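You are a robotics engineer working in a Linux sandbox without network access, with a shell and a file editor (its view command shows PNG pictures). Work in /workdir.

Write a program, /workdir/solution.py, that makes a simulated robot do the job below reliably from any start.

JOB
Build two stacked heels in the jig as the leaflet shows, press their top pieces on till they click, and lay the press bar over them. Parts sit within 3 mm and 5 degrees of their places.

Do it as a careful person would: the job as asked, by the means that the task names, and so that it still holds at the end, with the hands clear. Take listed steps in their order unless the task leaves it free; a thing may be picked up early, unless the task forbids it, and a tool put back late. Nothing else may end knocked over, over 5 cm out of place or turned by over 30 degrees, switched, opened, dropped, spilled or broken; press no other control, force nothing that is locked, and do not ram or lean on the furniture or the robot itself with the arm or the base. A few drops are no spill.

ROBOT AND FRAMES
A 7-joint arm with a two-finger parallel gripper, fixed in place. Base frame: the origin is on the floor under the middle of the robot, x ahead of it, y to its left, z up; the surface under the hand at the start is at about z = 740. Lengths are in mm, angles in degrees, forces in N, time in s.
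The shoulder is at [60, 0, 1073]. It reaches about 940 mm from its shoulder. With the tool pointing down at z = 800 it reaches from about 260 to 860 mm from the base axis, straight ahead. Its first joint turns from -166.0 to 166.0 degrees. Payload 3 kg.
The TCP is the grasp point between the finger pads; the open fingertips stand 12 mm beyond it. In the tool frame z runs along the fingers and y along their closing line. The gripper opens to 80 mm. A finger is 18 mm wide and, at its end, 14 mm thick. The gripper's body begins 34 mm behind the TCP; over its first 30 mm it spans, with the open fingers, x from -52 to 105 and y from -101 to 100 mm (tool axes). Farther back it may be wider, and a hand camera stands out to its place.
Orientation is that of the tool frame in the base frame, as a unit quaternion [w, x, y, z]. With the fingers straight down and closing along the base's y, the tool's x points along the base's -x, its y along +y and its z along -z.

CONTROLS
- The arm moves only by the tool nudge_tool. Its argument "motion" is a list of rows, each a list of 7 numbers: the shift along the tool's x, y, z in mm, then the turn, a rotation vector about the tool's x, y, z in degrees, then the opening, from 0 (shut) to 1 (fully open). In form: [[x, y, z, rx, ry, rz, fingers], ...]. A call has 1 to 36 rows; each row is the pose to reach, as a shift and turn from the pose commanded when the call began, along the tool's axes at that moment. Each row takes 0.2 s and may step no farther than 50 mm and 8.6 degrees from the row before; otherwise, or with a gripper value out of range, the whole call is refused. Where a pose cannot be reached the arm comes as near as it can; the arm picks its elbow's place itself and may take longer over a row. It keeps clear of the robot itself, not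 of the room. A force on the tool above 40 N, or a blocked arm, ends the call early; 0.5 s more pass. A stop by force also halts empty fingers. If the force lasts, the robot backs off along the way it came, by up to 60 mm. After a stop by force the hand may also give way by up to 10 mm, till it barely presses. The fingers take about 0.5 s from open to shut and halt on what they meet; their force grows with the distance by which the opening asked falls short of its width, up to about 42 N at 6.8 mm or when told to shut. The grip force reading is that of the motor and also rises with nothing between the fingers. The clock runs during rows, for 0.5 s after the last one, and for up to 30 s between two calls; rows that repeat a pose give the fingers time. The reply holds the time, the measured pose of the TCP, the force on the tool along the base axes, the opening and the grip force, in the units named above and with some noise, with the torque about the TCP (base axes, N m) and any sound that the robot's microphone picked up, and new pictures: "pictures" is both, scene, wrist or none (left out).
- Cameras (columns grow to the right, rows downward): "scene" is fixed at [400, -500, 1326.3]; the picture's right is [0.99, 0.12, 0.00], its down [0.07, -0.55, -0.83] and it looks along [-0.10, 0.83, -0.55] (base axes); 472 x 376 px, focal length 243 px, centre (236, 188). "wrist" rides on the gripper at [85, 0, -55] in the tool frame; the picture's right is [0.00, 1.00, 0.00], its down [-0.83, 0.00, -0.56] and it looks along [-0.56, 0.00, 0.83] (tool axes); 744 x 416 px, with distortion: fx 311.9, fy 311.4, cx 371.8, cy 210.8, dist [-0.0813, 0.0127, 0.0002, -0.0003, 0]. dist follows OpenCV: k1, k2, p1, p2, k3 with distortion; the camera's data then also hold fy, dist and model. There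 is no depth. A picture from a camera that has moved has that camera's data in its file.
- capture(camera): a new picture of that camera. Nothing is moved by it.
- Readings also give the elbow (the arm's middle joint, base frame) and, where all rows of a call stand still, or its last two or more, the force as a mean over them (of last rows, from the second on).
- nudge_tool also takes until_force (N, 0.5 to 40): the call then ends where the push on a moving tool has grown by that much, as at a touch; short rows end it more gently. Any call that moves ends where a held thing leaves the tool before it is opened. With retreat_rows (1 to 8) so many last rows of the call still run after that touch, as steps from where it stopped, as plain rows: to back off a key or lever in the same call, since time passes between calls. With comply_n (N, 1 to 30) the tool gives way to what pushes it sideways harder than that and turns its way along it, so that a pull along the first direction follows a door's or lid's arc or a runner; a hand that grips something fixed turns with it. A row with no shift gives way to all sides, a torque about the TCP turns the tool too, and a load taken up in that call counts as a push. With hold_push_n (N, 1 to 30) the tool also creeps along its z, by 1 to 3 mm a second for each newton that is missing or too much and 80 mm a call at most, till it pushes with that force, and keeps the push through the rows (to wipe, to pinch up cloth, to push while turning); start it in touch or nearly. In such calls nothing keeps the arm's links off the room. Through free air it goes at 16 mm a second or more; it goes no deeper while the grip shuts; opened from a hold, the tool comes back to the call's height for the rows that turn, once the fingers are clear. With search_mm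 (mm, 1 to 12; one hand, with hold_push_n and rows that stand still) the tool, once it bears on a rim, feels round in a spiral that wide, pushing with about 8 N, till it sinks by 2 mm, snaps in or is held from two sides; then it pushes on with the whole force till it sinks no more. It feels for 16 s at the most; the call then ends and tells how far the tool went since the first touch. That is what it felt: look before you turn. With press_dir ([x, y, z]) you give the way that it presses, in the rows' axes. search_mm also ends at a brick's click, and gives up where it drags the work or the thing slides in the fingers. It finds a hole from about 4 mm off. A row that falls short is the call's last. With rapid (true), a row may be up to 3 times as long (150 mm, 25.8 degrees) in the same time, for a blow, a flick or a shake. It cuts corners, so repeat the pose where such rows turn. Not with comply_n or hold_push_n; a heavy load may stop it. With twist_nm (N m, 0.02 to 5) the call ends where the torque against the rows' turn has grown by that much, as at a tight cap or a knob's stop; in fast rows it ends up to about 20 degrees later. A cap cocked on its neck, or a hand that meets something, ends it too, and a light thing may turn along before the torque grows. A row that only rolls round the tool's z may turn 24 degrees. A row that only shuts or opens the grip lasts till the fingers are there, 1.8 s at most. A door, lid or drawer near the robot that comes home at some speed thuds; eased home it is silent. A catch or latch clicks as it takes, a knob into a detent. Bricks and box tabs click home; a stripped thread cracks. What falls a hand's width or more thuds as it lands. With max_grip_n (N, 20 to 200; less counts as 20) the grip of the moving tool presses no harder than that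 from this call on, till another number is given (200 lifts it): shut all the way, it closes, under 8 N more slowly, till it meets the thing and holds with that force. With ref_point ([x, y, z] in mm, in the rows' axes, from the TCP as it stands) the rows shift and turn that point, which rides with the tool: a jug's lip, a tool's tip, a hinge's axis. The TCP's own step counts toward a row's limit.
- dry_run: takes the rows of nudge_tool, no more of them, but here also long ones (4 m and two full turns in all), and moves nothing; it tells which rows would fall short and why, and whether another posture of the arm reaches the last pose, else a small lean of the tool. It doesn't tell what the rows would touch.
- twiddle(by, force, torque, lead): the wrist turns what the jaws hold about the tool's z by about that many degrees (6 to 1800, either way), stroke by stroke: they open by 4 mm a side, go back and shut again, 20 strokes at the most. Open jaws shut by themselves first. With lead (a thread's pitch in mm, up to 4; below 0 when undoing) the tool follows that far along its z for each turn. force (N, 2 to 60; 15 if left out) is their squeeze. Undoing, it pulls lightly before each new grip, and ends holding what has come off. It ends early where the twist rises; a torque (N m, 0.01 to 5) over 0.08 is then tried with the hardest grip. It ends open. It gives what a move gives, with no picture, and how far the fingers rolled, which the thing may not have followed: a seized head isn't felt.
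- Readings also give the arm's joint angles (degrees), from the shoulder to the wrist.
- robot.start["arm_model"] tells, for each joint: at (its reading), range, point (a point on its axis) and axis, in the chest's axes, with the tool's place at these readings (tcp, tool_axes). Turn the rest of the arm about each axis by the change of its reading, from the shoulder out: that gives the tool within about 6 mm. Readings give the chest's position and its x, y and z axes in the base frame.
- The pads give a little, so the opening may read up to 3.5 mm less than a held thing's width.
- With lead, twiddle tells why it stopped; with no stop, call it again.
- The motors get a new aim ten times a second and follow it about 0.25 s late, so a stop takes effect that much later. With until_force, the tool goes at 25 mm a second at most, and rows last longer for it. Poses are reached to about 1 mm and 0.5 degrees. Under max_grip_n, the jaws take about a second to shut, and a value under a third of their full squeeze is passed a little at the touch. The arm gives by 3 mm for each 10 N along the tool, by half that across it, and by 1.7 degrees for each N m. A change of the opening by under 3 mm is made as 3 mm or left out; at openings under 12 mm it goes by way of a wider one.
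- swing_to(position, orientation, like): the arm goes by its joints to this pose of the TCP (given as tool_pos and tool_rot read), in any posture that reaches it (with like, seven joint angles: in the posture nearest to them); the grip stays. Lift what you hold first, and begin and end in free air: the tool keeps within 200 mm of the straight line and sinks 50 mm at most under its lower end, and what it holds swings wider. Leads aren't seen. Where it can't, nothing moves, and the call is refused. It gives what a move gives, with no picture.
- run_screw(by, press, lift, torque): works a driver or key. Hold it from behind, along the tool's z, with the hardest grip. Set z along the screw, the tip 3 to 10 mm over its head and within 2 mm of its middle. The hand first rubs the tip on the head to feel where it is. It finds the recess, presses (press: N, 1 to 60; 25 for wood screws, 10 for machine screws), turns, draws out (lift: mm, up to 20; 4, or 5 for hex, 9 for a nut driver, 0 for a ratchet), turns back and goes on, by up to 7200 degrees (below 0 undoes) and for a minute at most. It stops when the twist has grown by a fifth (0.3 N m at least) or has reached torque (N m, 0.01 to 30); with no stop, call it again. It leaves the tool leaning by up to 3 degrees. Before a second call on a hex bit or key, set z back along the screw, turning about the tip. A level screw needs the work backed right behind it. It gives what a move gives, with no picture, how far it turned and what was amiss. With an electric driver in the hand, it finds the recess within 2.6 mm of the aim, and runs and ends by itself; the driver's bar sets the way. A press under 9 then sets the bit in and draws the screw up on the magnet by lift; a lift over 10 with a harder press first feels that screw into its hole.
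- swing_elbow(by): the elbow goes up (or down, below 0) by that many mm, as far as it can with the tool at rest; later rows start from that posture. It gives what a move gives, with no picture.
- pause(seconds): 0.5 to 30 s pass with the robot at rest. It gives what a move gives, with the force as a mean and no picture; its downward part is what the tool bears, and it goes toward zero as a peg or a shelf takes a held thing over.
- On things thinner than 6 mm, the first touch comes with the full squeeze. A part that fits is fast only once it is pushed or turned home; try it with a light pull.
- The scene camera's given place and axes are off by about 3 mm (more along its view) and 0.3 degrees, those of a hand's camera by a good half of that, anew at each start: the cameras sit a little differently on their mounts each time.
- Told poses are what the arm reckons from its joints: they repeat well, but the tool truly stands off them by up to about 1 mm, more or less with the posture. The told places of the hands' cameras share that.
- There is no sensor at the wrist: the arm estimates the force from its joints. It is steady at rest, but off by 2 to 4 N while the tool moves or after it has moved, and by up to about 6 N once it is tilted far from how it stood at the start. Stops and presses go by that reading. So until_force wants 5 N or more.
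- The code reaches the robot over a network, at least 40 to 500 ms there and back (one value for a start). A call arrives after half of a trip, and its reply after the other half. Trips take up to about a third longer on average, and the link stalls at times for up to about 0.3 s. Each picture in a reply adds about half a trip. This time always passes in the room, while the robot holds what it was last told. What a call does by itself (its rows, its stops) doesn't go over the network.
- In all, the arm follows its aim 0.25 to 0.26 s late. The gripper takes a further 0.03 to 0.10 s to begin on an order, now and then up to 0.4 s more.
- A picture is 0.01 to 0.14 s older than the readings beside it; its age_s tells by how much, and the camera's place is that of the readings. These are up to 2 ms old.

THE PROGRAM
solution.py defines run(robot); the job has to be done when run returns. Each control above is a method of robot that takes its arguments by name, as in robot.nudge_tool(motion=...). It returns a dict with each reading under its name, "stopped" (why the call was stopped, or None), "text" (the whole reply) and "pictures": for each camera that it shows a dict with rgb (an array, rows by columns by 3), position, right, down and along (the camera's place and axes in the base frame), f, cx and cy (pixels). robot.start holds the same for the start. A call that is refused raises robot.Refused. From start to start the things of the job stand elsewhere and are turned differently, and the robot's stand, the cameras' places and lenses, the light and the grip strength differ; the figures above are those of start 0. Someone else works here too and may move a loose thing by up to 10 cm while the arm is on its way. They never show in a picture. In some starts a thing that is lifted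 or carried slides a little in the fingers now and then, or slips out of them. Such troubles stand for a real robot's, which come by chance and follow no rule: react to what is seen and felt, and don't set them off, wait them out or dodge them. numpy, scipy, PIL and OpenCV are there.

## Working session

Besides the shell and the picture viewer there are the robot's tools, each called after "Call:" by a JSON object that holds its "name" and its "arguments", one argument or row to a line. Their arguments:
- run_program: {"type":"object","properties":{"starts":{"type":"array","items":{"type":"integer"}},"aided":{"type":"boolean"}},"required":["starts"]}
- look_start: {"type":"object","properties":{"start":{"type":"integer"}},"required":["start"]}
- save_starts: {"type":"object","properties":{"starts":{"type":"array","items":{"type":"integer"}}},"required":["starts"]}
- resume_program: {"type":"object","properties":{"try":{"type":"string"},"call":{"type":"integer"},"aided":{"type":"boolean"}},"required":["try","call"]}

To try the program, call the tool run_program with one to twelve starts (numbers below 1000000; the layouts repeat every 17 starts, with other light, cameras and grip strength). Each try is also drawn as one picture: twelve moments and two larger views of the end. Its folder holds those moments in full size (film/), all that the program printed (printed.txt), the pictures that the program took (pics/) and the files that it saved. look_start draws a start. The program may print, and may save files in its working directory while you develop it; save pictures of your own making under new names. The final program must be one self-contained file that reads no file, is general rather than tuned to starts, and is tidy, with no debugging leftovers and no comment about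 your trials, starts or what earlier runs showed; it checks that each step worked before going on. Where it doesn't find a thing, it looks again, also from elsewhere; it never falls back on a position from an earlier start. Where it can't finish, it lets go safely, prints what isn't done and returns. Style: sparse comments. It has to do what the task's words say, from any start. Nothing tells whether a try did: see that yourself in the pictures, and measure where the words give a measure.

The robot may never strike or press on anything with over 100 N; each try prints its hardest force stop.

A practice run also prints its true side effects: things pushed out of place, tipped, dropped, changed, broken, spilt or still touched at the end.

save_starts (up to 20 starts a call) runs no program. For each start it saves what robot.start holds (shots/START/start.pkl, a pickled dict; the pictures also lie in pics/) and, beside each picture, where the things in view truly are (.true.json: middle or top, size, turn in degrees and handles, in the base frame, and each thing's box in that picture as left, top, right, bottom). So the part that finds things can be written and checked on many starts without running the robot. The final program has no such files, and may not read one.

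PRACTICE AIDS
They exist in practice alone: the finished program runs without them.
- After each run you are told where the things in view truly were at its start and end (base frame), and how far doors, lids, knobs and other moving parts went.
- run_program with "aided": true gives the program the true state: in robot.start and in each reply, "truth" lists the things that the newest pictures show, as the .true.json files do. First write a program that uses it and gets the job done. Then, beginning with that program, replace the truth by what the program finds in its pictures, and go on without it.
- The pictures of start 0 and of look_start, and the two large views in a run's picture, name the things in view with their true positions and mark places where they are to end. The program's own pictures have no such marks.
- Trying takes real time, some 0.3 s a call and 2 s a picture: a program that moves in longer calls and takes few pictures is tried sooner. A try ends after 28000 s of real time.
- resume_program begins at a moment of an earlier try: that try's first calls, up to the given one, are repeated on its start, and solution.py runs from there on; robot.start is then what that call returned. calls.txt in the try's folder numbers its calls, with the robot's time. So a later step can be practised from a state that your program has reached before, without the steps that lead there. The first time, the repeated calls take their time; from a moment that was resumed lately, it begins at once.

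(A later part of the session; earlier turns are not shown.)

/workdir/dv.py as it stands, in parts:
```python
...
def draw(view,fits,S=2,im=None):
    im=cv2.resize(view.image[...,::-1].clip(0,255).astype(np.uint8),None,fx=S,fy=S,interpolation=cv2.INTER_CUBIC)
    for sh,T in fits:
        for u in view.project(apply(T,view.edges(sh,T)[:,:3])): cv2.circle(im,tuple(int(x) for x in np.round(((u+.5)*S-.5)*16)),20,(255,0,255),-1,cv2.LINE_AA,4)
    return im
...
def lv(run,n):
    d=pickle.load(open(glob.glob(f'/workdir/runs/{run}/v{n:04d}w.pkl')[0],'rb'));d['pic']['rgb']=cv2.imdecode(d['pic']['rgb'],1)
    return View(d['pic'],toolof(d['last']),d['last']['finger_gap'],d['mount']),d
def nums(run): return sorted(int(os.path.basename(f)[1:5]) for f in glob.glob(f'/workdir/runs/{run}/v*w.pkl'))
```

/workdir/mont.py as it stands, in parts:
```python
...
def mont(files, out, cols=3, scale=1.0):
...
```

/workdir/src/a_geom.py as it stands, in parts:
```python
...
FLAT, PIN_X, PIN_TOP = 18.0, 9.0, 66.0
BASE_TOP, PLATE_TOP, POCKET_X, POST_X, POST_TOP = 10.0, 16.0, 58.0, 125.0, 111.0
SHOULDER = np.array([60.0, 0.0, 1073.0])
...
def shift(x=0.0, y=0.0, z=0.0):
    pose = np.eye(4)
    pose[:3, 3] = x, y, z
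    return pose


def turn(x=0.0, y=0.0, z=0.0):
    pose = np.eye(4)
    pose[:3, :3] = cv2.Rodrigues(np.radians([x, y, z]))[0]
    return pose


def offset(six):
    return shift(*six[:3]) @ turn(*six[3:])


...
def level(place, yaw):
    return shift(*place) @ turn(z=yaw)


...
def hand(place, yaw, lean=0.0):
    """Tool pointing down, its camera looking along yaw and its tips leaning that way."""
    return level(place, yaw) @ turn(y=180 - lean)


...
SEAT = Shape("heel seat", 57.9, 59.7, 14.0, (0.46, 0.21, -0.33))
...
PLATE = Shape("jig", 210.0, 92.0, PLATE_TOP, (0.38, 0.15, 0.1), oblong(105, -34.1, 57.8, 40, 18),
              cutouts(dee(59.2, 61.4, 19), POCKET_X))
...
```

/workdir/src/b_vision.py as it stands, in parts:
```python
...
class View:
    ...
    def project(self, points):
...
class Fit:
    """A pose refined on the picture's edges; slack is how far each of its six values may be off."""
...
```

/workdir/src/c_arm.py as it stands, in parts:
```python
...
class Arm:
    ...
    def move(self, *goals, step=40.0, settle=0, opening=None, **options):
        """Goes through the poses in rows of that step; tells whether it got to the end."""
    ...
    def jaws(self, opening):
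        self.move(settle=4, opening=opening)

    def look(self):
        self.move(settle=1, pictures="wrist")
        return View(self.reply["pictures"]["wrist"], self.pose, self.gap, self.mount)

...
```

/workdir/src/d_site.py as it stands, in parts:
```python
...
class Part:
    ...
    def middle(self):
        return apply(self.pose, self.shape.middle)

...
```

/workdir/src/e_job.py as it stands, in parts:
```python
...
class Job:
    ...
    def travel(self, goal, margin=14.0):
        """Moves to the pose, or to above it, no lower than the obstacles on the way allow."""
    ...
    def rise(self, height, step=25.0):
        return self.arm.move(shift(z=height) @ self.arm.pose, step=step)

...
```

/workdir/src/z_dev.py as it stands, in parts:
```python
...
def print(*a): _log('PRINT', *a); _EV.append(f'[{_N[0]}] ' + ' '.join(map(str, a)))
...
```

```bash
cd /workdir && cat src/e_job.py src/z_dev.py build.sh dv.py mont.py; cat runs/008_start6/log.txt
```

```text
# ---------------------------------------------------------------- the job

class Job:
    def __init__(self, robot):
        self.arm, self.site = Arm(robot), None
        self.part = self.grip = self.in_hand = None
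        self.stacks = {}

    # moving about

    def travel(self, goal, margin=14.0):
        """Moves to the pose, or to above it, no lower than the obstacles on the way allow."""
        arm, site = self.arm, self.site
        path = sweep(arm.pose, goal)
        if site:
            heights = cv2.dilate(site.heights(self.part), cv2.getStructuringElement(cv2.MORPH_ELLIPSE, (15, 15)))
            points = [BODY, finger_points(arm.gap, 0), finger_points(max(arm.gap, arm.opening), 0)]
            if self.part:
                solid = self.part.shape.solid
                points.append(apply(self.in_hand, np.vstack([solid, solid / 2])))
            points = np.vstack(points)
            rises = [max(0, margin - site.clearance(heights, apply(pose, points))) for pose in path]
            rises = ndimage.grey_dilation(ndimage.maximum_filter1d(rises, 3), structure=-18.0 * abs(np.arange(-8, 9)), mode="nearest")
            path = [shift(z=rise) @ pose for pose, rise in zip(path, rises)]
        if not arm.move(path[0], *path, step=45):
            raise Trouble("the arm was stopped on its way")

    def rise(self, height, step=25.0):
        return self.arm.move(shift(z=height) @ self.arm.pose, step=step)

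    def view_from(self, radius, azimuth, height):
        self.travel(hand(around(radius, azimuth, BENCH + height), azimuth, -18))
        return self.arm.look()

    # getting to know the bench

    def locate_jig(self):
        arm = self.arm
        first = polar(arm.pose[:3, 3])[1]
        for swing in (0, 35, -35, 70, -70, 110, -110):
            fit = find_jig(self.view_from(540, float(np.clip(first + swing, -140, 140)), 330))
            if fit:
                break
        else:
            raise Trouble("the jig was not found")
        radius, azimuth = polar(fit.middle)
        views = [self.view_from(min(radius + 10, 640), azimuth, 260)]
        jig = (find_jig(views[0]) or fit).pose
        for yaw, lean in ((180, 0), (180, -25), (90, 0), (15, -25), (15, 0)):
            self.travel(jig @ shift(y=10) @ turn(z=yaw) @ hand((-45 - 2.5 * lean, 0, 175), 0, lean))
            views.append(arm.look())
        arm.mount, jig = calibrate(views, jig)
        self.site = Site(level(jig[:3, 3], heading(jig[:, 0])))

    def survey(self, turned=0.0):
        middle = polar(self.site.jig[:3, 3])[1] + turned
        stations = [(430, swing, 300) for swing in (-15, -45)] + [(650, swing, 290) for swing in range(-50, 51, 20)]
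        stations += [(430, swing, 300) for swing in (45, 15)]
        views = [self.view_from(radius, middle + swing, height) for radius, swing, height in stations]
        for view in views:
            self.site.observe(view)
        return views

    # taking a part

    def allows(self, pose, grip, heights, spare=6.0):
        tool, site = pose @ grip.tool, self.site
        if site.clearance(heights, apply(tool, BODY)) < 0:
            return False
        if site.clearance(heights, apply(tool, finger_points(grip.opening, 0.7))) < 0.8:
            return False
        forearm = self.arm.forearm(tool, spare)
        return forearm is not None and site.clearance(heights, forearm) > 0

    def choose_grip(self, part, side):
        heights = self.site.heights(part)
        for grip in sorted(fitting_grips(part.shape, side) + fetching_grips(part.shape), key=lambda grip: grip.cost):
            if self.allows(part.pose, grip, heights):
                return grip
        raise Trouble(f"the hand cannot get at the {part.shape.name}")

    def choose_part(self, shape, side):
        loose = [part for part in self.site.parts if part.shape is shape and not part.placed]
        if not loose:
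            raise Trouble(f"no {shape.name} was found")
        return max(loose, key=lambda part: side * apply(inv(self.site.jig), part.middle)[0])

    def approach(self, part, side):
        """Hovers over the part till a fresh look confirms the planned grip."""
        arm = self.arm
        for _ in range(5):
            grip = self.choose_grip(part, side)
            arm.opening = max(grip.opening, 60)
            hover = shift(z=170 if part.shape is BAR else 75) @ part.pose @ grip.tool
            if part.shape is BAR:
                hover = hover @ shift(x=65)
            self.travel(hover)
            arm.raise_elbow()
            if part not in self.site.observe(arm.look()):
                raise Trouble(f"the {part.shape.name} is gone")
            planned, grip = part.pose @ grip.tool, self.choose_grip(part, side)
            change = between(planned, part.pose @ grip.tool)
            if norm(change[:3]) < 25 and norm(change[3:]) < 10:
                return grip
        raise Trouble(f"the {part.shape.name} does not stay in place")

    def take(self, part, grip):
        arm, tool = self.arm, part.pose @ grip.tool
        arm.move(shift(z=arm.pose[2, 3] - tool[2, 3]) @ tool, opening=grip.opening, settle=2)
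        if not (arm.move(shift(z=14) @ tool, step=5, until_force=10) and arm.move(shift(z=11) @ tool, tool, step=2.5, until_force=8)):
            self.rise(60)
            raise Trouble(f"the hand met something on its way to the {part.shape.name}")
        arm.jaws(0)
        if not -4.5 < arm.gap - grip.width < 2.5:
            arm.jaws(grip.opening)
            self.rise(60)
            raise Trouble(f"the jaws missed the {part.shape.name}")
        self.part, self.grip = part, grip
        self.in_hand = inv(shift(z=arm.pose[2, 3] - tool[2, 3]) @ grip.held)
        self.rise(25, 10)
        self.check_hold()

    def check_hold(self):
        """Looks how the part sits in the fingers."""
        shape = self.part.shape
        view = self.arm.look()
        if self.arm.gap < 2:
            raise Trouble(f"the {shape.name} slipped out of the fingers")
        fit = Fit(view, shape, view.tool @ self.in_hand, (1.5, 1.5, 0.7, 1, 1.5, 2), (7, 4, 2.5, 1.5))
        self.in_hand = inv(view.tool) @ fit.pose
        return view

    def let_go(self):
        self.arm.jaws(self.arm.gap + min(10, self.grip.opening - self.grip.width + 1))
        self.part.pose = self.arm.pose @ self.in_hand
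        self.part = None

    # setting it down again

    def parking_place(self, side):
        site, part = self.site, self.part
        heights = site.heights(part)
        roomy = cv2.dilate(heights, cv2.getStructuringElement(cv2.MORPH_ELLIPSE, (13, 13)))
        here = self.arm.pose @ self.in_hand
        final = min(fitting_grips(part.shape, side), key=lambda grip: grip.cost)
        options = corners(range(-400, 401, 20), range(-400, 401, 20), range(-90, 91, 15))
        for x, y, yaw in sorted(options, key=lambda option: norm(option[:2]) + abs(option[2])):
            pose = level((here[0, 3] + x, here[1, 3] + y, site.bench), heading(here[:, 0]) + yaw)
            foot = apply(pose, part.shape.solid)
            if (330 < polar(pose[:3, 3])[0] < 755 and site.at(site.free, foot).all() and site.clearance(roomy, foot) > -1
                    and self.allows(pose, final, roomy, 16) and self.allows(pose, self.grip, roomy)):
                return pose
        raise Trouble(f"there is no room to set the {part.shape.name} down")

    def park(self, side):
        arm, place = self.arm, self.parking_place(side)
        self.travel(shift(z=25) @ place @ inv(self.in_hand))
        tool = place @ inv(self.in_hand)
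        arm.move(shift(z=5) @ tool, step=5, until_force=8)
        arm.move(shift(z=-1.5) @ tool, step=1, until_force=5)
        self.let_go()
        self.rise(45)

    # fitting it

    def line_up(self, pose, within, tries=4):
        """Brings the held part to the pose, correcting till none of its corners is off sideways."""
        arm, tool = self.arm, pose @ inv(self.in_hand)
        shape = self.part.shape
        marks = shape.solid if shape in (SEAT, BAR) else corners((-PIN_X, PIN_X), (0,), (0,))
        for _ in range(tries):
            if not arm.move(tool, step=4, settle=1, until_force=8):
                return False
            if norm((apply(arm.pose @ self.in_hand, marks) - apply(pose, marks))[:, :2], axis=1).max() < within:
                break
        return True

    def insert(self, side):
        arm, site, part = self.arm, self.site, self.part
        shape = part.shape
        floor = BASE_TOP + sum(layer.thick for layer in KINDS[:KINDS.index(shape)])
        entry = {SEAT: PLATE_TOP, BAR: POST_TOP}.get(shape, BASE_TOP + PIN_TOP) - floor
        home = self.stacks.get(side, site.jig @ shift(side * POCKET_X)) @ shift(z=floor)
        self.travel(shift(z=entry + 16) @ home @ inv(self.in_hand))
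        view = self.check_hold()
        hidden = view.cover([apply(view.tool @ self.in_hand, shape.solid), *site.posts]
                            + [solid for other in site.parts if other.placed for solid in other.solids()], 3)
        Fit(view, PLATE, site.jig, (0.7, 0.7, 0.7, 0.1, 0.1, 0.3), (3, 2, 1.5), hidden)
        self.line_up(shift(z=entry + 2) @ home, 0.5 if shape is SEAT else 1.2 if shape is BAR else 0.8)
        tool = home @ inv(self.in_hand)
        short = max(0, home[2, 3] - floor + BASE_TOP + PIN_TOP + 1.5 - PALM - tool[2, 3]) if shape in LIFTS else 0
        left = lambda: arm.pose[2, 3] - tool[2, 3]
        arm.move(shift(z=-min(10, left() + 2)) @ arm.pose, step=1, until_force=8)
        if entry > 10 and left() < entry - 4:
            arm.move(shift(z=short + 3 - left()) @ arm.pose, step=3, until_force=10)
            arm.move(shift(z=(short or -2) - left()) @ arm.pose, step=1, until_force=6)
        if shape is TOP:
            arm.move(shift(z=-left() - 12) @ arm.pose, step=0.7, until_force=28)
        if left() > short + 2:
            raise Trouble(f"the {shape.name} did not go home: {left():.1f}")
        self.let_go()
        part.placed = True
        arm.move(shift(z=site.bench + 125 - arm.pose[2, 3]) @ arm.pose, step=15)
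        arm.move(arm.pose @ shift(x=-15), opening=FULL_GAP, settle=2)
        view = arm.look()
        fit = Fit(view, shape, home, (1.5, 1.5, 1, 1, 1, 3))
        Fit(view, PLATE, site.jig, (0.7, 0.7, 0.7, 0.1, 0.1, 0.3), (3, 2, 1.5),
            view.cover([solid for other in site.parts if other.placed for solid in other.solids()], 3))
        part.pose = home

    def fit_part(self, shape, side):
        for _ in range(4):
            part = self.choose_part(shape, side)
            grip = self.approach(part, side)
            self.take(part, grip)
            if grip.final:
                return self.insert(side)
            self.park(side)

    def run(self):
        self.locate_jig()
        self.site.map_clutter(self.survey())
        for shape in LAYERS:
            for side in (-1, 1):
                self.fit_part(shape, side)
        self.fit_part(BAR, 0)
        self.rise(80)


def run(robot):
    job = Job(robot)
    try:
        job.run()
    except Trouble as trouble:
        print(trouble)


# ======== DEV ========
import pickle as _pk, time as _tm, traceback as _tb, builtins as _bi
np.set_printoptions(precision=2, suppress=True, linewidth=220)
_LOG = open('log.txt', 'w'); _N = [0]; _EV = []; _JOB = []
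def _log(*a): _bi.print(*a, file=_LOG, flush=True)
def print(*a): _log('PRINT', *a); _EV.append(f'[{_N[0]}] ' + ' '.join(map(str, a)))
def _p(T): return np.r_[T[:3, 3], heading(T[:, 0]), tilt(T)]
class _Proxy:
    def __init__(s, r): s._r = r; s.start = r.start; s.Refused = r.Refused
    def __getattr__(s, name):
        def f(**kw):
            _N[0] += 1
            r = getattr(s._r, name)(**kw)
            m = kw.get('motion')
            known = ('clock', 'tool_', 'contact_force', 'mean force', 'moment', 'finger_gap', 'grasp_force', 'joint', 'elbow', 'chest', 'stops so far', 'pictures')
            extra = ' | '.join(l[:150] for l in r['text'].split('\n') if not l.startswith(known))
            extra = extra.replace('the force on the tool changed by as much as was asked', 'TOUCH').split('; the commanded pose')[0] + (' CLICK' if 'click' in r['text'] else '') + (' THUD' if 'thud' in r['text'] else '')
            _log(f' {_N[0]} t={r.get("clock")}', name if not m else f'{len(m)}x{np.round(m[-1], 1).tolist()}', {k: v for k, v in kw.items() if k != 'motion'} or '', '->', r.get('tool_pos'), 'F', r.get('contact_force'), 'g', r.get('finger_gap'), 'q', [int(x) for x in r.get('joint angles', [])], extra)
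            for k, pic in r['pictures'].items():
                j = _JOB[0]
                _pk.dump({'pic': {**pic, 'rgb': cv2.imencode('.png', pic['rgb'])[1]}, 'last': {k: v for k, v in r.items() if k != 'pictures'}, 'mount': j.arm.mount, 'jig': j.site.jig if j.site else None,
                          'parts': [(p.shape.name, p.pose, p.placed) for p in j.site.parts] if j.site else [], 'held': (j.part.shape.name, j.in_hand) if j.part else None}, open(f'v{_N[0]:04d}{k[0]}.pkl', 'wb'))
            return r
        return f
def _wrap(cls, name, after=None, before=None):
    f = getattr(cls, name)
    def g(self, *a, **k):
        if before: _log(name.upper(), before(self, *a, **k))
        t = _tm.time()
        try: r = f(self, *a, **k)
        except Trouble as e:
            if not hasattr(e, 'logged'): e.logged = 1; print('trouble:', e)
            raise
        if after: _log(name.upper() + ' =', after(self, r, *a), f'({_tm.time() - t:.1f}s)')
        return r
    setattr(cls, name, g)
_fi = Fit.__init__
def _fit(self, view, shape, guess, *a, **k):
    _fi(self, view, shape, guess, *a, **k)
    who = _tb.extract_stack(limit=2)[0].name
    if who not in ('find_parts', 'calibrate', 'find_strays', 'best_fit'): _log('   fit', who, shape.name, 'chg', self.change, f'sup {self.support:.2f} seen {self.seen:.2f}')
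Fit.__init__ = _fit
_wrap(Job, 'fit_part', before=lambda s, sh, side: (sh.name, side))
_wrap(Job, 'locate_jig', after=lambda s, r: (_p(s.site.jig), between(np.eye(4), s.arm.mount)))
_wrap(Job, 'survey', after=lambda s, r, *a: '; '.join(f'{p.shape.name} {p.middle[:2].round()} {heading(p.pose[:, 0]):.0f}' for p in s.site.parts))
_wrap(Job, 'choose_grip', after=lambda s, r, part, *a: (part.shape.name, _p(part.pose), 'cost', round(r.cost, 1), 'w', round(r.width, 1), r.tool[:3, 3], round(heading(r.tool[:, 1]) - 90), 'lean', round(180 - tilt(r.tool))))
_wrap(Job, 'parking_place', after=lambda s, r, *a: _p(r))
_wrap(Site, 'find_leaflet', after=lambda s, r, *a: None if r is None else _p(r @ shift(y=96.5)))
_wrap(Site, 'map_clutter', after=lambda s, r, *a: cv2.imwrite('map.png', np.dstack([np.clip((s.heights() - s.bench) * 4, 0, 255), np.clip(s.heights() - s.bench, 0, 255), s.free * 60])[100:1150, 450:][::-1].astype(np.uint8)))
_ji = Job.__init__
def _job(self, r): _JOB.append(self); _ji(self, r)
Job.__init__ = _job
_run = run
def run(robot):
    t = _tm.process_time()
    try: _run(_Proxy(robot))
    except Exception: print(_tb.format_exc()[-900:])
    _bi.print('\n'.join(_EV), f'cpu {_tm.process_time() - t:.0f}s')
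cd /workdir; if [ "$1" = final ]; then cat src/[a-y]_*.py > solution.py; else cat src/[a-y]_*.py src/z_dev.py $1 > solution.py; fi; python3 -m py_compile solution.py && wc -l solution.py
import glob,pickle,time,sys,os
from mont import mont
for f in sorted(glob.glob('/workdir/src/[a-y]_*.py')): exec(compile(open(f).read(),f,'exec'))
np.set_printoptions(precision=2,suppress=True,linewidth=200)
def toolof(r):
    T=shift(*r['tool_pos']);q=r['tool_rot'];T[:3,:3]=Rotation.from_quat([*q[1:],q[0]]).as_matrix();return T
def draw(view,fits,S=2,im=None):
    im=cv2.resize(view.image[...,::-1].clip(0,255).astype(np.uint8),None,fx=S,fy=S,interpolation=cv2.INTER_CUBIC)
    for sh,T in fits:
        for u in view.project(apply(T,view.edges(sh,T)[:,:3])): cv2.circle(im,tuple(int(x) for x in np.round(((u+.5)*S-.5)*16)),20,(255,0,255),-1,cv2.LINE_AA,4)
    return im
SZ={58:SEAT,55:LIFTS[0],52:LIFTS[1],48:LIFTS[2],44:LIFTS[3],41:LIFTS[4],38:TOP,280:BAR}
BY={k.name:k for k in KINDS+[PLATE]}
def lv(run,n):
    d=pickle.load(open(glob.glob(f'/workdir/runs/{run}/v{n:04d}w.pkl')[0],'rb'));d['pic']['rgb']=cv2.imdecode(d['pic']['rgb'],1)
    return View(d['pic'],toolof(d['last']),d['last']['finger_gap'],d['mount']),d
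def nums(run): return sorted(int(os.path.basename(f)[1:5]) for f in glob.glob(f'/workdir/runs/{run}/v*w.pkl'))
import sys, cv2, numpy as np
def mont(files, out, cols=3, scale=1.0):
    ims=[cv2.imread(f) if isinstance(f,str) else f for f in files]
    ims=[cv2.resize(i,None,fx=scale,fy=scale,interpolation=cv2.INTER_CUBIC if scale>1 else cv2.INTER_AREA) for i in ims]
    h=max(i.shape[0] for i in ims); w=max(i.shape[1] for i in ims)
    rows=(len(ims)+cols-1)//cols
    M=np.zeros((rows*h,cols*w,3),np.uint8)
    for k,i in enumerate(ims):
        M[k//cols*h:k//cols*h+i.shape[0],k%cols*w:k%cols*w+i.shape[1]]=i
    cv2.imwrite(out,M)
if __name__=='__main__':
    mont(sys.argv[4:],sys.argv[1],int(sys.argv[2]),float(sys.argv[3]))
 1 t=2.9 11x[-67.8, 71.1, 4.8, 7.3, 17.0, -46.0, 1.0]  -> [432.4, 390.6, 1070.1] F [0.1, -1.1, 0.8] g 80.0 q [46, 9, 0, 103, 0, 84, 0] 
 2 t=3.8 1x[-0.0, 0.0, 0.0, 0.0, -0.0, 0.0, 1.0] {'pictures': 'wrist'} -> [432.3, 390.5, 1070.0] F [0.0, -0.8, 0.9] g 80.0 q [46, 9, 0, 103, 0, 84, 0] 
   fit find_jig jig chg [-1.78 -2.32  2.95 -0.01 -0.02  0.07] sup 0.97 seen 0.62
 3 t=7.4 13x[92.9, 309.6, 30.6, 10.9, 0.2, -33.4, 1.0]  -> [140.6, 534.1, 1070.0] F [0.0, -0.8, 1.2] g 80.0 q [63, 10, 18, 103, -3, 85, 2] 
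 4 t=8.3 1x[0.0, 0.0, 0.0, 0.0, -0.0, -0.0, 1.0] {'pictures': 'wrist'} -> [140.7, 533.6, 1069.6] F [0.2, -0.8, 1.2] g 80.0 q [63, 10, 18, 103, -2, 84, 2] 
 5 t=14.1 23x[337.4, -507.7, 110.3, -21.7, -0.2, 66.5, 1.0]  -> [590.3, 106.9, 1070.0] F [0.3, 0.6, 1.0] g 80.0 q [27, 10, -17, 103, 2, 84, -2] 
 6 t=15.1 1x[0.0, -0.0, 0.0, 0.0, 0.0, 0.0, 1.0] {'pictures': 'wrist'} -> [590.5, 106.9, 1070.0] F [0.6, 0.6, 0.5] g 80.0 q [27, 10, -17, 103, 2, 85, -2] 
   fit find_jig jig chg [-1.33 -1.56 -4.27  0.   -0.01  2.73] sup 0.38 seen 0.73
   fit find_jig jig chg [-0.19  0.14 -1.28 -0.   -0.    0.89] sup 0.52 seen 0.61
   fit find_jig jig chg [-0.75  0.09  2.12 -0.   -0.01  0.06] sup 1.00 seen 1.00
 7 t=17.6 7x[-12.6, -107.9, 69.6, -3.6, -0.0, 10.9, 1.0]  -> [602.8, -0.1, 999.3] F [0.0, -0.1, 0.6] g 80.0 q [20, 14, -21, 108, 5, 76, -4] 
 8 t=18.5 1x[-0.0, 0.0, 0.0, 0.0, 0.0, 0.0, 1.0] {'pictures': 'wrist'} -> [602.8, 0.0, 999.5] F [0.0, 0.0, 0.5] g 80.0 q [20, 14, -21, 108, 5, 76, -3] 
   fit find_jig jig chg [  2.49  12.88 -12.58  -0.01  -0.     0.71] sup 0.33 seen 0.81
   fit find_jig jig chg [ 0.28  0.06  2.51 -0.    0.01  0.02] sup 1.00 seen 1.00
 9 t=23.2 18x[-14.2, -44.8, 81.6, 14.4, -14.3, -89.2, 1.0]  -> [590.7, -45.4, 917.3] F [0.6, 1.5, 1.2] g 80.0 q [9, 10, -14, 130, 4, 39, -97] 
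 10 t=24.1 1x[0.0, 0.0, 0.0, -0.0, 0.0, 0.0, 1.0] {'pictures': 'wrist'} -> [590.8, -45.3, 917.6] F [0.7, 1.5, 1.1] g 80.0 q [9, 10, -14, 130, 4, 39, -97] 
 11 t=26.2 6x[-63.2, 0.3, 0.1, -0.1, 25.0, -0.2, 1.0]  -> [590.6, 18.0, 917.9] F [1.2, -0.3, 1.0] g 80.0 q [23, 12, -16, 127, -29, 47, -60] 
 12 t=27.1 1x[-0.0, 0.0, 0.0, 0.0, 0.0, -0.0, 1.0] {'pictures': 'wrist'} -> [590.6, 18.1, 918.0] F [1.3, -0.7, 1.1] g 80.0 q [23, 12, -16, 127, -29, 47, -60] 
 13 t=31.6 18x[16.0, 45.0, 7.7, -19.7, -19.3, 88.3, 1.0]  -> [545.2, 0.8, 917.0] F [-0.5, 1.5, 1.9] g 80.0 q [22, 3, -22, 139, 1, 36, -1] 
 14 t=32.6 1x[0.0, -0.0, 0.0, 0.0, 0.0, 0.0, 1.0] {'pictures': 'wrist'} -> [545.7, 0.2, 917.4] F [-0.2, 1.1, 2.0] g 80.0 q [22, 4, -22, 139, 2, 36, -1] 
 15 t=36.7 16x[-49.4, -17.0, -0.0, -16.7, 21.5, 74.0, 1.0]  -> [595.4, -16.3, 916.6] F [-1.4, 2.0, 1.6] g 80.0 q [17, 17, -27, 120, 36, 60, 43] 
 16 t=37.6 1x[0.0, -0.0, 0.0, 0.0, -0.0, 0.0, 1.0] {'pictures': 'wrist'} -> [595.4, -16.4, 916.8] F [-1.4, 2.0, 1.6] g 80.0 q [17, 17, -27, 120, 36, 60, 43] 
 17 t=39.8 6x[56.8, -0.3, 25.9, -0.2, -25.1, -0.1, 1.0]  -> [578.6, 43.9, 918.2] F [-1.5, -0.3, 1.4] g 80.0 q [34, 9, -29, 132, 7, 38, 74] 
 18 t=40.7 1x[0.0, 0.0, 0.0, 0.0, 0.0, 0.0, 1.0] {'pictures': 'wrist'} -> [578.7, 44.0, 918.1] F [-1.2, 0.3, 1.3] g 80.0 q [34, 9, -29, 132, 7, 38, 74] 
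LOCATE_JIG = (array([585.15,  -0.27, 740.09, -89.98,   0.  ]), array([-0.25,  3.25,  3.68, -0.07, -0.05,  0.01])) (29.5s)
 19 t=44.5 13x[-123.7, -139.9, -121.9, 9.4, 16.4, -59.5, 1.0]  -> [475.4, -112.8, 1039.6] F [-0.2, 0.7, 1.8] g 80.0 q [22, -9, -36, 129, -4, 76, 4] 
 20 t=45.5 1x[-0.0, -0.0, 0.0, -0.0, -0.0, 0.0, 1.0] {'pictures': 'wrist'} -> [475.1, -112.5, 1039.5] F [-0.1, 1.0, 1.8] g 80.0 q [22, -9, -36, 129, -4, 76, 4] 
 21 t=48.4 10x[54.8, -214.1, 16.5, -9.0, 0.1, 28.5, 1.0]  -> [364.1, -304.1, 1039.5] F [-0.9, 1.4, 1.1] g 80.0 q [9, -12, -52, 129, -8, 76, 7] 
 22 t=49.3 1x[-0.0, 0.0, 0.0, 0.0, -0.0, 0.0, 1.0] {'pictures': 'wrist'} -> [364.7, -304.1, 1039.6] F [-0.8, 1.3, 1.1] g 80.0 q [9, -12, -52, 129, -8, 76, 7] 
 23 t=52.2 10x[-209.1, -58.3, -58.1, -1.6, -0.1, 5.0, 1.0]  -> [477.4, -498.2, 1029.3] F [-0.5, 1.8, 1.5] g 80.0 q [-18, 41, -46, 74, 24, 94, -14] 
 24 t=53.2 1x[-0.0, 0.0, 0.0, 0.0, 0.0, -0.0, 1.0] {'pictures': 'wrist'} -> [477.3, -498.4, 1029.6] F [-0.3, 1.6, 1.6] g 80.0 q [-18, 41, -46, 74, 24, 93, -14] 
 25 t=56.1 10x[37.3, 222.7, 11.1, 6.0, -0.1, -19.0, 1.0]  -> [622.7, -325.7, 1031.0] F [-0.6, -0.6, 1.0] g 80.0 q [-1, 39, -41, 74, 21, 92, -11] 
 26 t=57.0 1x[-0.0, -0.0, 0.0, 0.0, 0.0, 0.0, 1.0] {'pictures': 'wrist'} -> [623.0, -325.8, 1030.6] F [-0.3, -0.7, 1.1] g 80.0 q [-1, 39, -41, 74, 21, 93, -11] 
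 27 t=59.9 10x[38.9, 222.4, 13.3, 6.3, -0.0, -19.4, 1.0]  -> [699.4, -112.6, 1030.5] F [-0.4, -0.8, 0.8] g 80.0 q [14, 36, -34, 75, 17, 91, -10] 
 28 t=60.9 1x[0.0, -0.0, 0.0, -0.0, -0.0, 0.0, 1.0] {'pictures': 'wrist'} -> [699.4, -112.6, 1030.5] F [-0.6, -0.8, 0.7] g 80.0 q [14, 36, -34, 75, 17, 91, -10] 
 29 t=63.8 10x[36.3, 221.9, 12.4, 6.2, 0.2, -19.0, 1.0]  -> [699.4, 111.4, 1030.1] F [0.4, -0.4, 2.3] g 80.0 q [29, 35, -27, 75, 13, 91, -8] 
 30 t=64.7 1x[-0.0, -0.0, 0.0, -0.0, -0.0, -0.0, 1.0] {'pictures': 'wrist'} -> [700.0, 112.3, 1030.0] F [-0.2, -0.5, 2.1] g 80.0 q [29, 35, -27, 74, 13, 91, -8] 
 31 t=67.7 10x[36.5, 222.6, 12.5, 6.3, -0.2, -18.9, 1.0]  -> [622.6, 324.2, 1029.6] F [1.1, -1.4, 0.5] g 80.0 q [45, 33, -20, 76, 9, 90, -5] 
 32 t=68.6 1x[-0.0, 0.0, 0.0, 0.0, 0.0, -0.0, 1.0] {'pictures': 'wrist'} -> [622.5, 324.3, 1029.6] F [0.8, -1.1, 0.7] g 80.0 q [45, 33, -20, 76, 9, 90, -5] 
 33 t=71.5 10x[38.0, 222.2, 10.9, 6.0, 0.3, -19.3, 1.0]  -> [477.4, 497.2, 1031.0] F [0.9, -0.8, 0.7] g 80.0 q [60, 33, -13, 75, 6, 90, -4] 
 34 t=72.5 1x[0.0, 0.0, -0.0, 0.0, 0.0, 0.0, 1.0] {'pictures': 'wrist'} -> [477.3, 497.3, 1030.8] F [0.7, -0.9, 0.9] g 80.0 q [59, 33, -13, 75, 6, 90, -4] 
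 35 t=75.4 10x[213.1, -36.5, 59.6, -1.6, -0.0, 5.1, 1.0]  -> [363.7, 303.3, 1040.6] F [0.6, -0.4, 0.9] g 80.0 q [59, -7, -14, 129, -1, 76, 1] 
 36 t=76.4 1x[-0.0, -0.0, 0.0, -0.0, 0.0, 0.0, 1.0] {'pictures': 'wrist'} -> [364.1, 303.8, 1040.5] F [0.6, -0.2, 0.8] g 80.0 q [59, -7, -14, 129, -1, 76, 1] 
 37 t=79.4 10x[54.7, -215.0, 17.8, -9.1, -0.3, 28.6, 1.0]  -> [474.9, 110.0, 1040.5] F [0.6, 0.0, 1.0] g 80.0 q [47, -8, -31, 129, -4, 76, 3] 
 38 t=80.3 1x[0.0, 0.0, -0.0, 0.0, 0.0, 0.0, 1.0] {'pictures': 'wrist'} -> [474.9, 110.4, 1040.7] F [0.9, 0.0, 1.1] g 80.0 q [47, -8, -31, 129, -4, 76, 3] 
SURVEY = heel seat [ 400. -292.] 35; brown lift [454.  19.] -146; tan lift [ 539. -557.] -98; tan lift [704. 186.] -55; red lift [376. 176.] 1; red lift [ 505. -197.] 128; cream lift [494. 155.] 25; green lift [ 393. -193.] 167; green lift [632. 274.] -11; press bar [ 732. -210.] 88; cream lift [ 635. -306.] 80; top piece [731. 108.] -28; heel seat [511. 445.] -97; brown lift [616. 402.] 140; top piece [741. 388.] -34 (36.4s)
FIND_LEAFLET = [950.52 -45.08 740.09 -86.98   0.  ] (0.0s)
MAP_CLUTTER = True (0.3s)
FIT_PART ('heel seat', -1)
CHOOSE_GRIP = ('heel seat', array([499.7 , 446.13, 740.09, -97.1 ,   0.  ]), 'cost', 0.0, 'w', 5, array([ 9.,  0., 38.]), -180, 'lean', 0) (0.0s)
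 39 t=90.4 16x[-161.1, 309.4, 144.5, 10.7, -16.0, -67.2, 0.8]  -> [501.0, 437.7, 853.3] F [0.1, 0.5, 0.7] g 60.0 q [54, 30, -10, 111, 7, 38, -42] 
 40 t=91.3 1x[0.0, 0.0, 0.0, -0.0, -0.0, -0.0, 0.8] {'pictures': 'wrist'} -> [500.8, 438.0, 852.9] F [0.3, 0.2, 0.7] g 60.0 q [54, 30, -10, 111, 7, 38, -42] 
CHOOSE_GRIP = ('heel seat', array([500.11, 446.38, 740.07, -97.09,   0.  ]), 'cost', 0.0, 'w', 5, array([ 9.,  0., 38.]), -180, 'lean', 0) (0.0s)
 41 t=93.0 3x[0.8, 1.7, -0.0, -0.4, -0.1, -0.4, 0.2]  -> [498.8, 437.1, 853.2] F [0.2, 1.1, 0.3] g 17.1 q [54, 29, -9, 112, 8, 38, -43] 
 42 t=96.3 13x[-0.0, -0.2, 61.1, 0.0, 0.3, 0.4, 0.2] {'until_force': 10} -> [499.4, 437.7, 792.1] F [0.0, 0.3, 1.2] g 17.1 q [52, 37, -8, 110, 9, 33, -44] 
 43 t=98.5 7x[0.3, 0.3, 14.0, 0.3, -0.0, -0.1, 0.2] {'until_force': 8} -> [498.8, 437.1, 778.1] F [-1.0, 0.8, 2.3] g 17.1 q [54, 38, -9, 109, 10, 32, -44] 
 44 t=100.2 4x[0.0, 0.0, 0.0, 0.0, -0.0, 0.0, 0.0]  -> [498.8, 437.1, 778.1] F [-1.0, 0.8, 2.4] g 4.9 q [54, 38, -9, 109, 10, 32, -44] 
 45 t=101.6 3x[0.1, -0.1, -25.0, 0.0, -0.0, 0.0, 0.0]  -> [498.5, 436.6, 802.3] F [0.2, -0.1, -0.8] g 4.9 q [54, 35, -9, 110, 9, 34, -44] 
 46 t=102.5 1x[0.0, 0.0, 0.0, 0.0, 0.0, -0.0, 0.0] {'pictures': 'wrist'} -> [498.6, 436.8, 802.3] F [0.3, -0.2, -0.8] g 4.9 q [54, 35, -9, 110, 9, 34, -44] 
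   fit check_hold heel seat chg [-1.61  0.13 -0.09 -0.74  0.23  0.11] sup 0.55 seen 0.64
 47 t=106.7 16x[376.3, -134.3, -98.7, 0.7, -0.2, -7.1, 0.0]  -> [584.3, 47.7, 903.4] F [-0.5, 2.1, 0.0] g 4.9 q [24, 11, -18, 132, 6, 35, -89] 
 48 t=107.6 1x[-0.0, 0.0, 0.0, -0.0, -0.0, -0.0, 0.0] {'pictures': 'wrist'} -> [584.4, 47.4, 903.2] F [-0.3, 1.7, -0.1] g 4.9 q [24, 11, -18, 132, 6, 35, -88] 
   fit check_hold heel seat chg [ 0.13  0.07  0.03 -0.02 -0.18 -0.19] sup 0.64 seen 0.64
   fit insert jig chg [-0.17  0.17 -0.04  0.   -0.   -0.01] sup 1.00 seen 0.55
 49 t=114.1 28x[-0.0, 1.6, 107.0, -0.1, -0.0, -0.3, 0.0] {'until_force': 8} -> [584.6, 47.5, 796.3] F [0.3, 0.9, 1.1] g 4.9 q [21, 26, -14, 131, 16, 23, -96] 
 50 t=115.2 2x[0.2, 0.2, 0.1, -0.1, 0.1, 0.2, 0.0] {'until_force': 8} -> [584.5, 47.6, 796.2] F [0.1, 1.0, 1.0] g 4.9 q [21, 26, -14, 131, 15, 23, -95] 
 51 t=118.1 10x[-0.0, 0.1, 10.0, -0.0, 0.0, -0.0, 0.0] {'until_force': 8} -> [584.7, 47.8, 790.3] F [0.7, 0.8, 2.9] g 4.9 q [21, 27, -14, 130, 16, 22, -96] stopped in row 10: TOUCH
PRINT trouble: the heel seat did not go home: 2.1
PRINT the heel seat did not go home: 2.1
```

```bash
cd /workdir && cat > t1.py <<'E'
from dv import *
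ims=[]
for n in (46,48):
    v,d=lv('008_start6',n)
    f=Fit(v,SEAT,v.tool@d['held'][1],(1.5, 1.5, 0.7, 1, 1.5, 2), (7, 4, 2.5, 1.5))
    ims.append(draw(v,[(SEAT,f.pose),(PLATE,d['jig'])]))
mont(ims,'m1.png',1,1)
E
python3 t1.py; ls runs/008_start6 runs/008_start6/film; cat runs/008_start6/printed.txt | head -30
```

```text
runs/008_start6:
calls.txt
film
film.png
log.txt
map.png
pics
printed.txt
solution.py
v0002w.pkl
v0004w.pkl
v0006w.pkl
v0008w.pkl
v0010w.pkl
v0012w.pkl
v0014w.pkl
v0016w.pkl
v0018w.pkl
v0020w.pkl
v0022w.pkl
v0024w.pkl
v0026w.pkl
v0028w.pkl
v0030w.pkl
v0032w.pkl
v0034w.pkl
v0036w.pkl
v0038w.pkl
v0040w.pkl
v0046w.pkl
v0048w.pkl

runs/008_start6/film:
00_0s.png
01_7s.png
02_23s.png
03_32s.png
04_45s.png
05_52s.png
06_68s.png
07_75s.png
08_96s.png
09_102s.png
10_114s.png
11_118s.png
[51] trouble: the heel seat did not go home: 2.1
[51] the heel seat did not go home: 2.1 cpu 8s
```

View /workdir/m1.png

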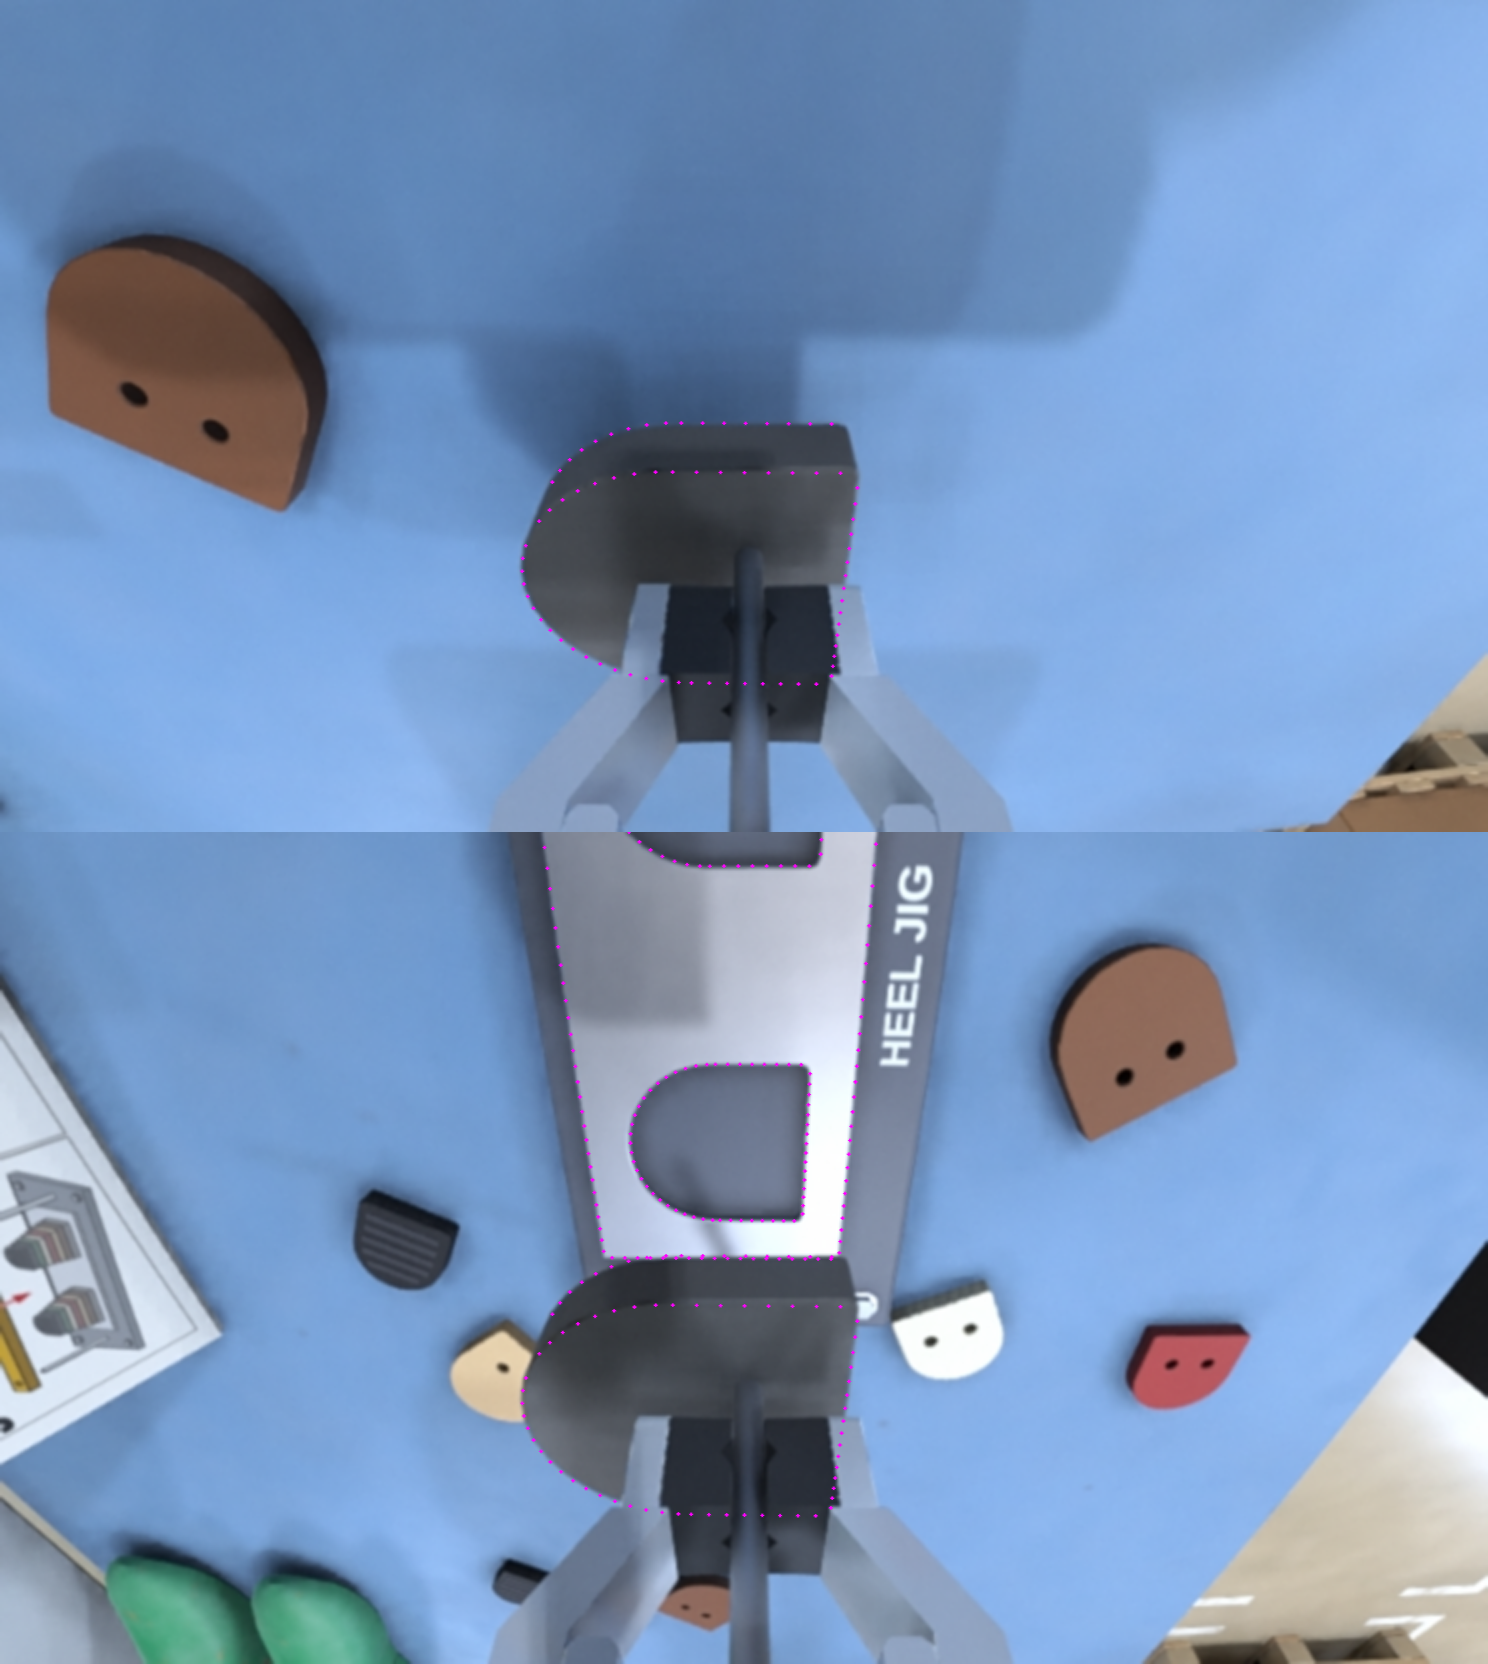

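```bash
cd /workdir && cat > x1.py <<'E'

def _run(robot):
    job=Job(robot); arm=job.arm
    arm.mount=offset([-0.25,3.25,3.68,-0.07,-0.05,0.01])
    def tr():
        r=robot.capture(camera='scene')
        print([ (t.get('name'),{k:v for k,v in t.items() if k not in('name','box')}) for t in r['truth'] if 'seat' in str(t.get('name'))])
    tr()
    arm.move(shift(z=-8)@arm.pose,step=1,until_force=18); print(arm.pose[:3,3],arm.force,arm.reply['text'][-300:]); tr()
    arm.jaws(20); tr()
    job.rise(90)
    jig=level((585.15,-0.27,740.09),-89.98)
    arm.opening=80
    for yaw,lean in ((180,0),(180,-20),(90,0),(90,-25),(20,-20)):
        job.travel(jig @ shift(x=-58,y=10) @ turn(z=yaw) @ hand((-15 - 2.0 * lean, 0, 135), 0, lean)); arm.look()
E
sh build.sh x1.py
```

```text
1011 solution.py
```

Call:
{"name": "resume_program", "arguments": {
  "try": "008_start6",
  "call": 51,
  "aided": true
}}

```text
start 6: the program ran to its end; ended at 145 s after 16 calls; force stops 0; side effects: none; picture: runs/009_start6/film.png
truly, at the start (base frame, mm): heel seat middle [512.0, 445.0, 773.0], turned -97.0 degrees; heel lift middle [616.0, 402.0, 744.0], turned 140.0 degrees; heel lift middle [705.0, 187.0, 744.0], turned -55.0 degrees; heel lift middle [377.0, 177.0, 744.0], turned 1.0 degrees; heel lift middle [494.0, 156.0, 744.0], turned 24.0 degrees; heel lift middle [632.0, 274.0, 744.0], turned -12.0 degrees; heel seat middle [400.0, -291.0, 773.0], turned 36.0 degrees; heel lift middle [455.0, 19.0, 744.0], turned -146.0 degrees; heel lift middle [539.0, -557.0, 744.0], turned -98.0 degrees; heel lift middle [505.0, -197.0, 744.0], turned 127.0 degrees; heel lift middle [635.0, -306.0, 744.0], turned 80.0 degrees; heel lift middle [393.0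, -192.0, 744.0], turned 166.0 degrees; press bar middle [732.0, -210.0, 748.0], turned -92.0 degrees; top piece middle [742.0, 388.0, 745.0], turned -34.0 degrees; top piece middle [732.0, 108.0, 745.0], turned -27.0 degrees
truly, at the end (base frame, mm): heel seat middle [597.0, 57.0, 785.0], turned -89.0 degrees; heel lift middle [616.0, 402.0, 744.0], turned 140.0 degrees; heel lift middle [705.0, 187.0, 744.0], turned -55.0 degrees; heel lift middle [377.0, 177.0, 744.0], turned 1.0 degrees; heel lift middle [494.0, 156.0, 744.0], turned 24.0 degrees; heel lift middle [632.0, 274.0, 744.0], turned -12.0 degrees; heel seat middle [400.0, -291.0, 773.0], turned 36.0 degrees; heel lift middle [455.0, 19.0, 744.0], turned -146.0 degrees; heel lift middle [539.0, -557.0, 744.0], turned -98.0 degrees; heel lift middle [505.0, -197.0, 744.0], turned 127.0 degrees; heel lift middle [635.0, -306.0, 744.0], turned 80.0 degrees; heel lift middle [393.0, -192.0, 744.0], turned 166.0 degrees; press bar middle [732.0, -210.0, 748.0], turned -92.0 degrees; top piece middle [732.0, 108.0, 745.0], turned -27.0 degrees; leaflet middle [951.0, -45.0, 873.0], turned -87.0 degrees
[1] [('heel seat', {'centre': [597.0, 57.0, 785.0], 'size': [58.0, 60.0, 66.0], 'yaw': -89.0, 'tilt': 0, 'foot_top_z': [752.0, 818.0]}), ('heel seat', {'centre': [400.0, -291.0, 773.0], 'size': [58.0, 60.0, 66.0], 'yaw': 36.0, 'tilt': 0, 'foot_top_z': [740.0, 806.0]})]
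[2] [584.3  47.1 783.2] [-0.8 -0.6  5.2] 0.06, 0.11]
finger_gap: 80.0
grasp_force: 0.0
joint angles: [20.7, 28.2, -13.5, 130.7, 16.4, 21.9, -96.3]
elbow: [272.9, 60.0, 1313.0]
joints allow a turn about the tool's z of: [250.0, -170.0]
chest position: [-0.1, 0.1, 1073.0]
chest axes: [[1.0, 0.0, 0.0001], [0.0, 1.0, 0.0], [-0.0001, 0.0, 1.0]]
[3] [('heel seat', {'centre': [597.0, 57.0, 785.0], 'size': [58.0, 60.0, 66.0], 'yaw': -89.0, 'tilt': 0, 'foot_top_z': [752.0, 818.0]}), ('heel seat', {'centre': [400.0, -291.0, 773.0], 'size': [58.0, 60.0, 66.0], 'yaw': 36.0, 'tilt': 0, 'foot_top_z': [740.0, 806.0]})]
[5] [('heel seat', {'centre': [597.0, 57.0, 785.0], 'size': [58.0, 60.0, 66.0], 'yaw': -89.0, 'tilt': 0, 'foot_top_z': [752.0, 818.0]}), ('heel seat', {'centre': [400.0, -291.0, 773.0], 'size': [58.0, 60.0, 66.0], 'yaw': 36.0, 'tilt': 0, 'foot_top_z': [740.0, 806.0]})] cpu 0s
```

```bash
cd /workdir && sed -i 's/BASE_TOP, PLATE_TOP, POCKET_X, POST_X, POST_TOP = 10.0/BASE_TOP, PLATE_TOP, POCKET_X, POST_X, POST_TOP = 12.0/' src/a_geom.py && cat > t1.py <<'E'
from dv import *
ims=[]
jig=level((585.15,-0.27,740.09),-89.98)
for n in nums('009_start6'):
    v,d=lv('009_start6',n)
    f=Fit(v,SEAT,jig@shift(-58,0,12),(1.5, 1.5, 0.1, .1, .1, 2), (4, 2.5, 1.5))
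    print(n,f.change,f.support)
    im=draw(v,[(SEAT,f.pose),(PLATE,jig)],4)
    c=(v.project(f.middle[None])[0]*4).astype(int)
    im=cv2.copyMakeBorder(im,400,400,400,400,0)
    ims.append(im[c[1]+400-280:c[1]+400+300,c[0]+400-290:c[0]+400+290])
mont(ims,'m1.png',3,1)
E
python3 t1.py
```

```text
8 [ 0.74 -0.15 -0.02 -0.01 -0.01  0.39] 0.7534246575342466
10 [1.   0.17 0.02 0.   0.   0.48] 0.9482758620689655
12 [ 0.24 -0.16 -0.01 -0.   -0.   -1.19] 0.581081081081081
14 [ 0.16 -0.38  0.01  0.    0.   -0.23] 0.6206896551724138
16 [ 0.15  0.1   0.02  0.01 -0.    0.61] 0.43103448275862066
```

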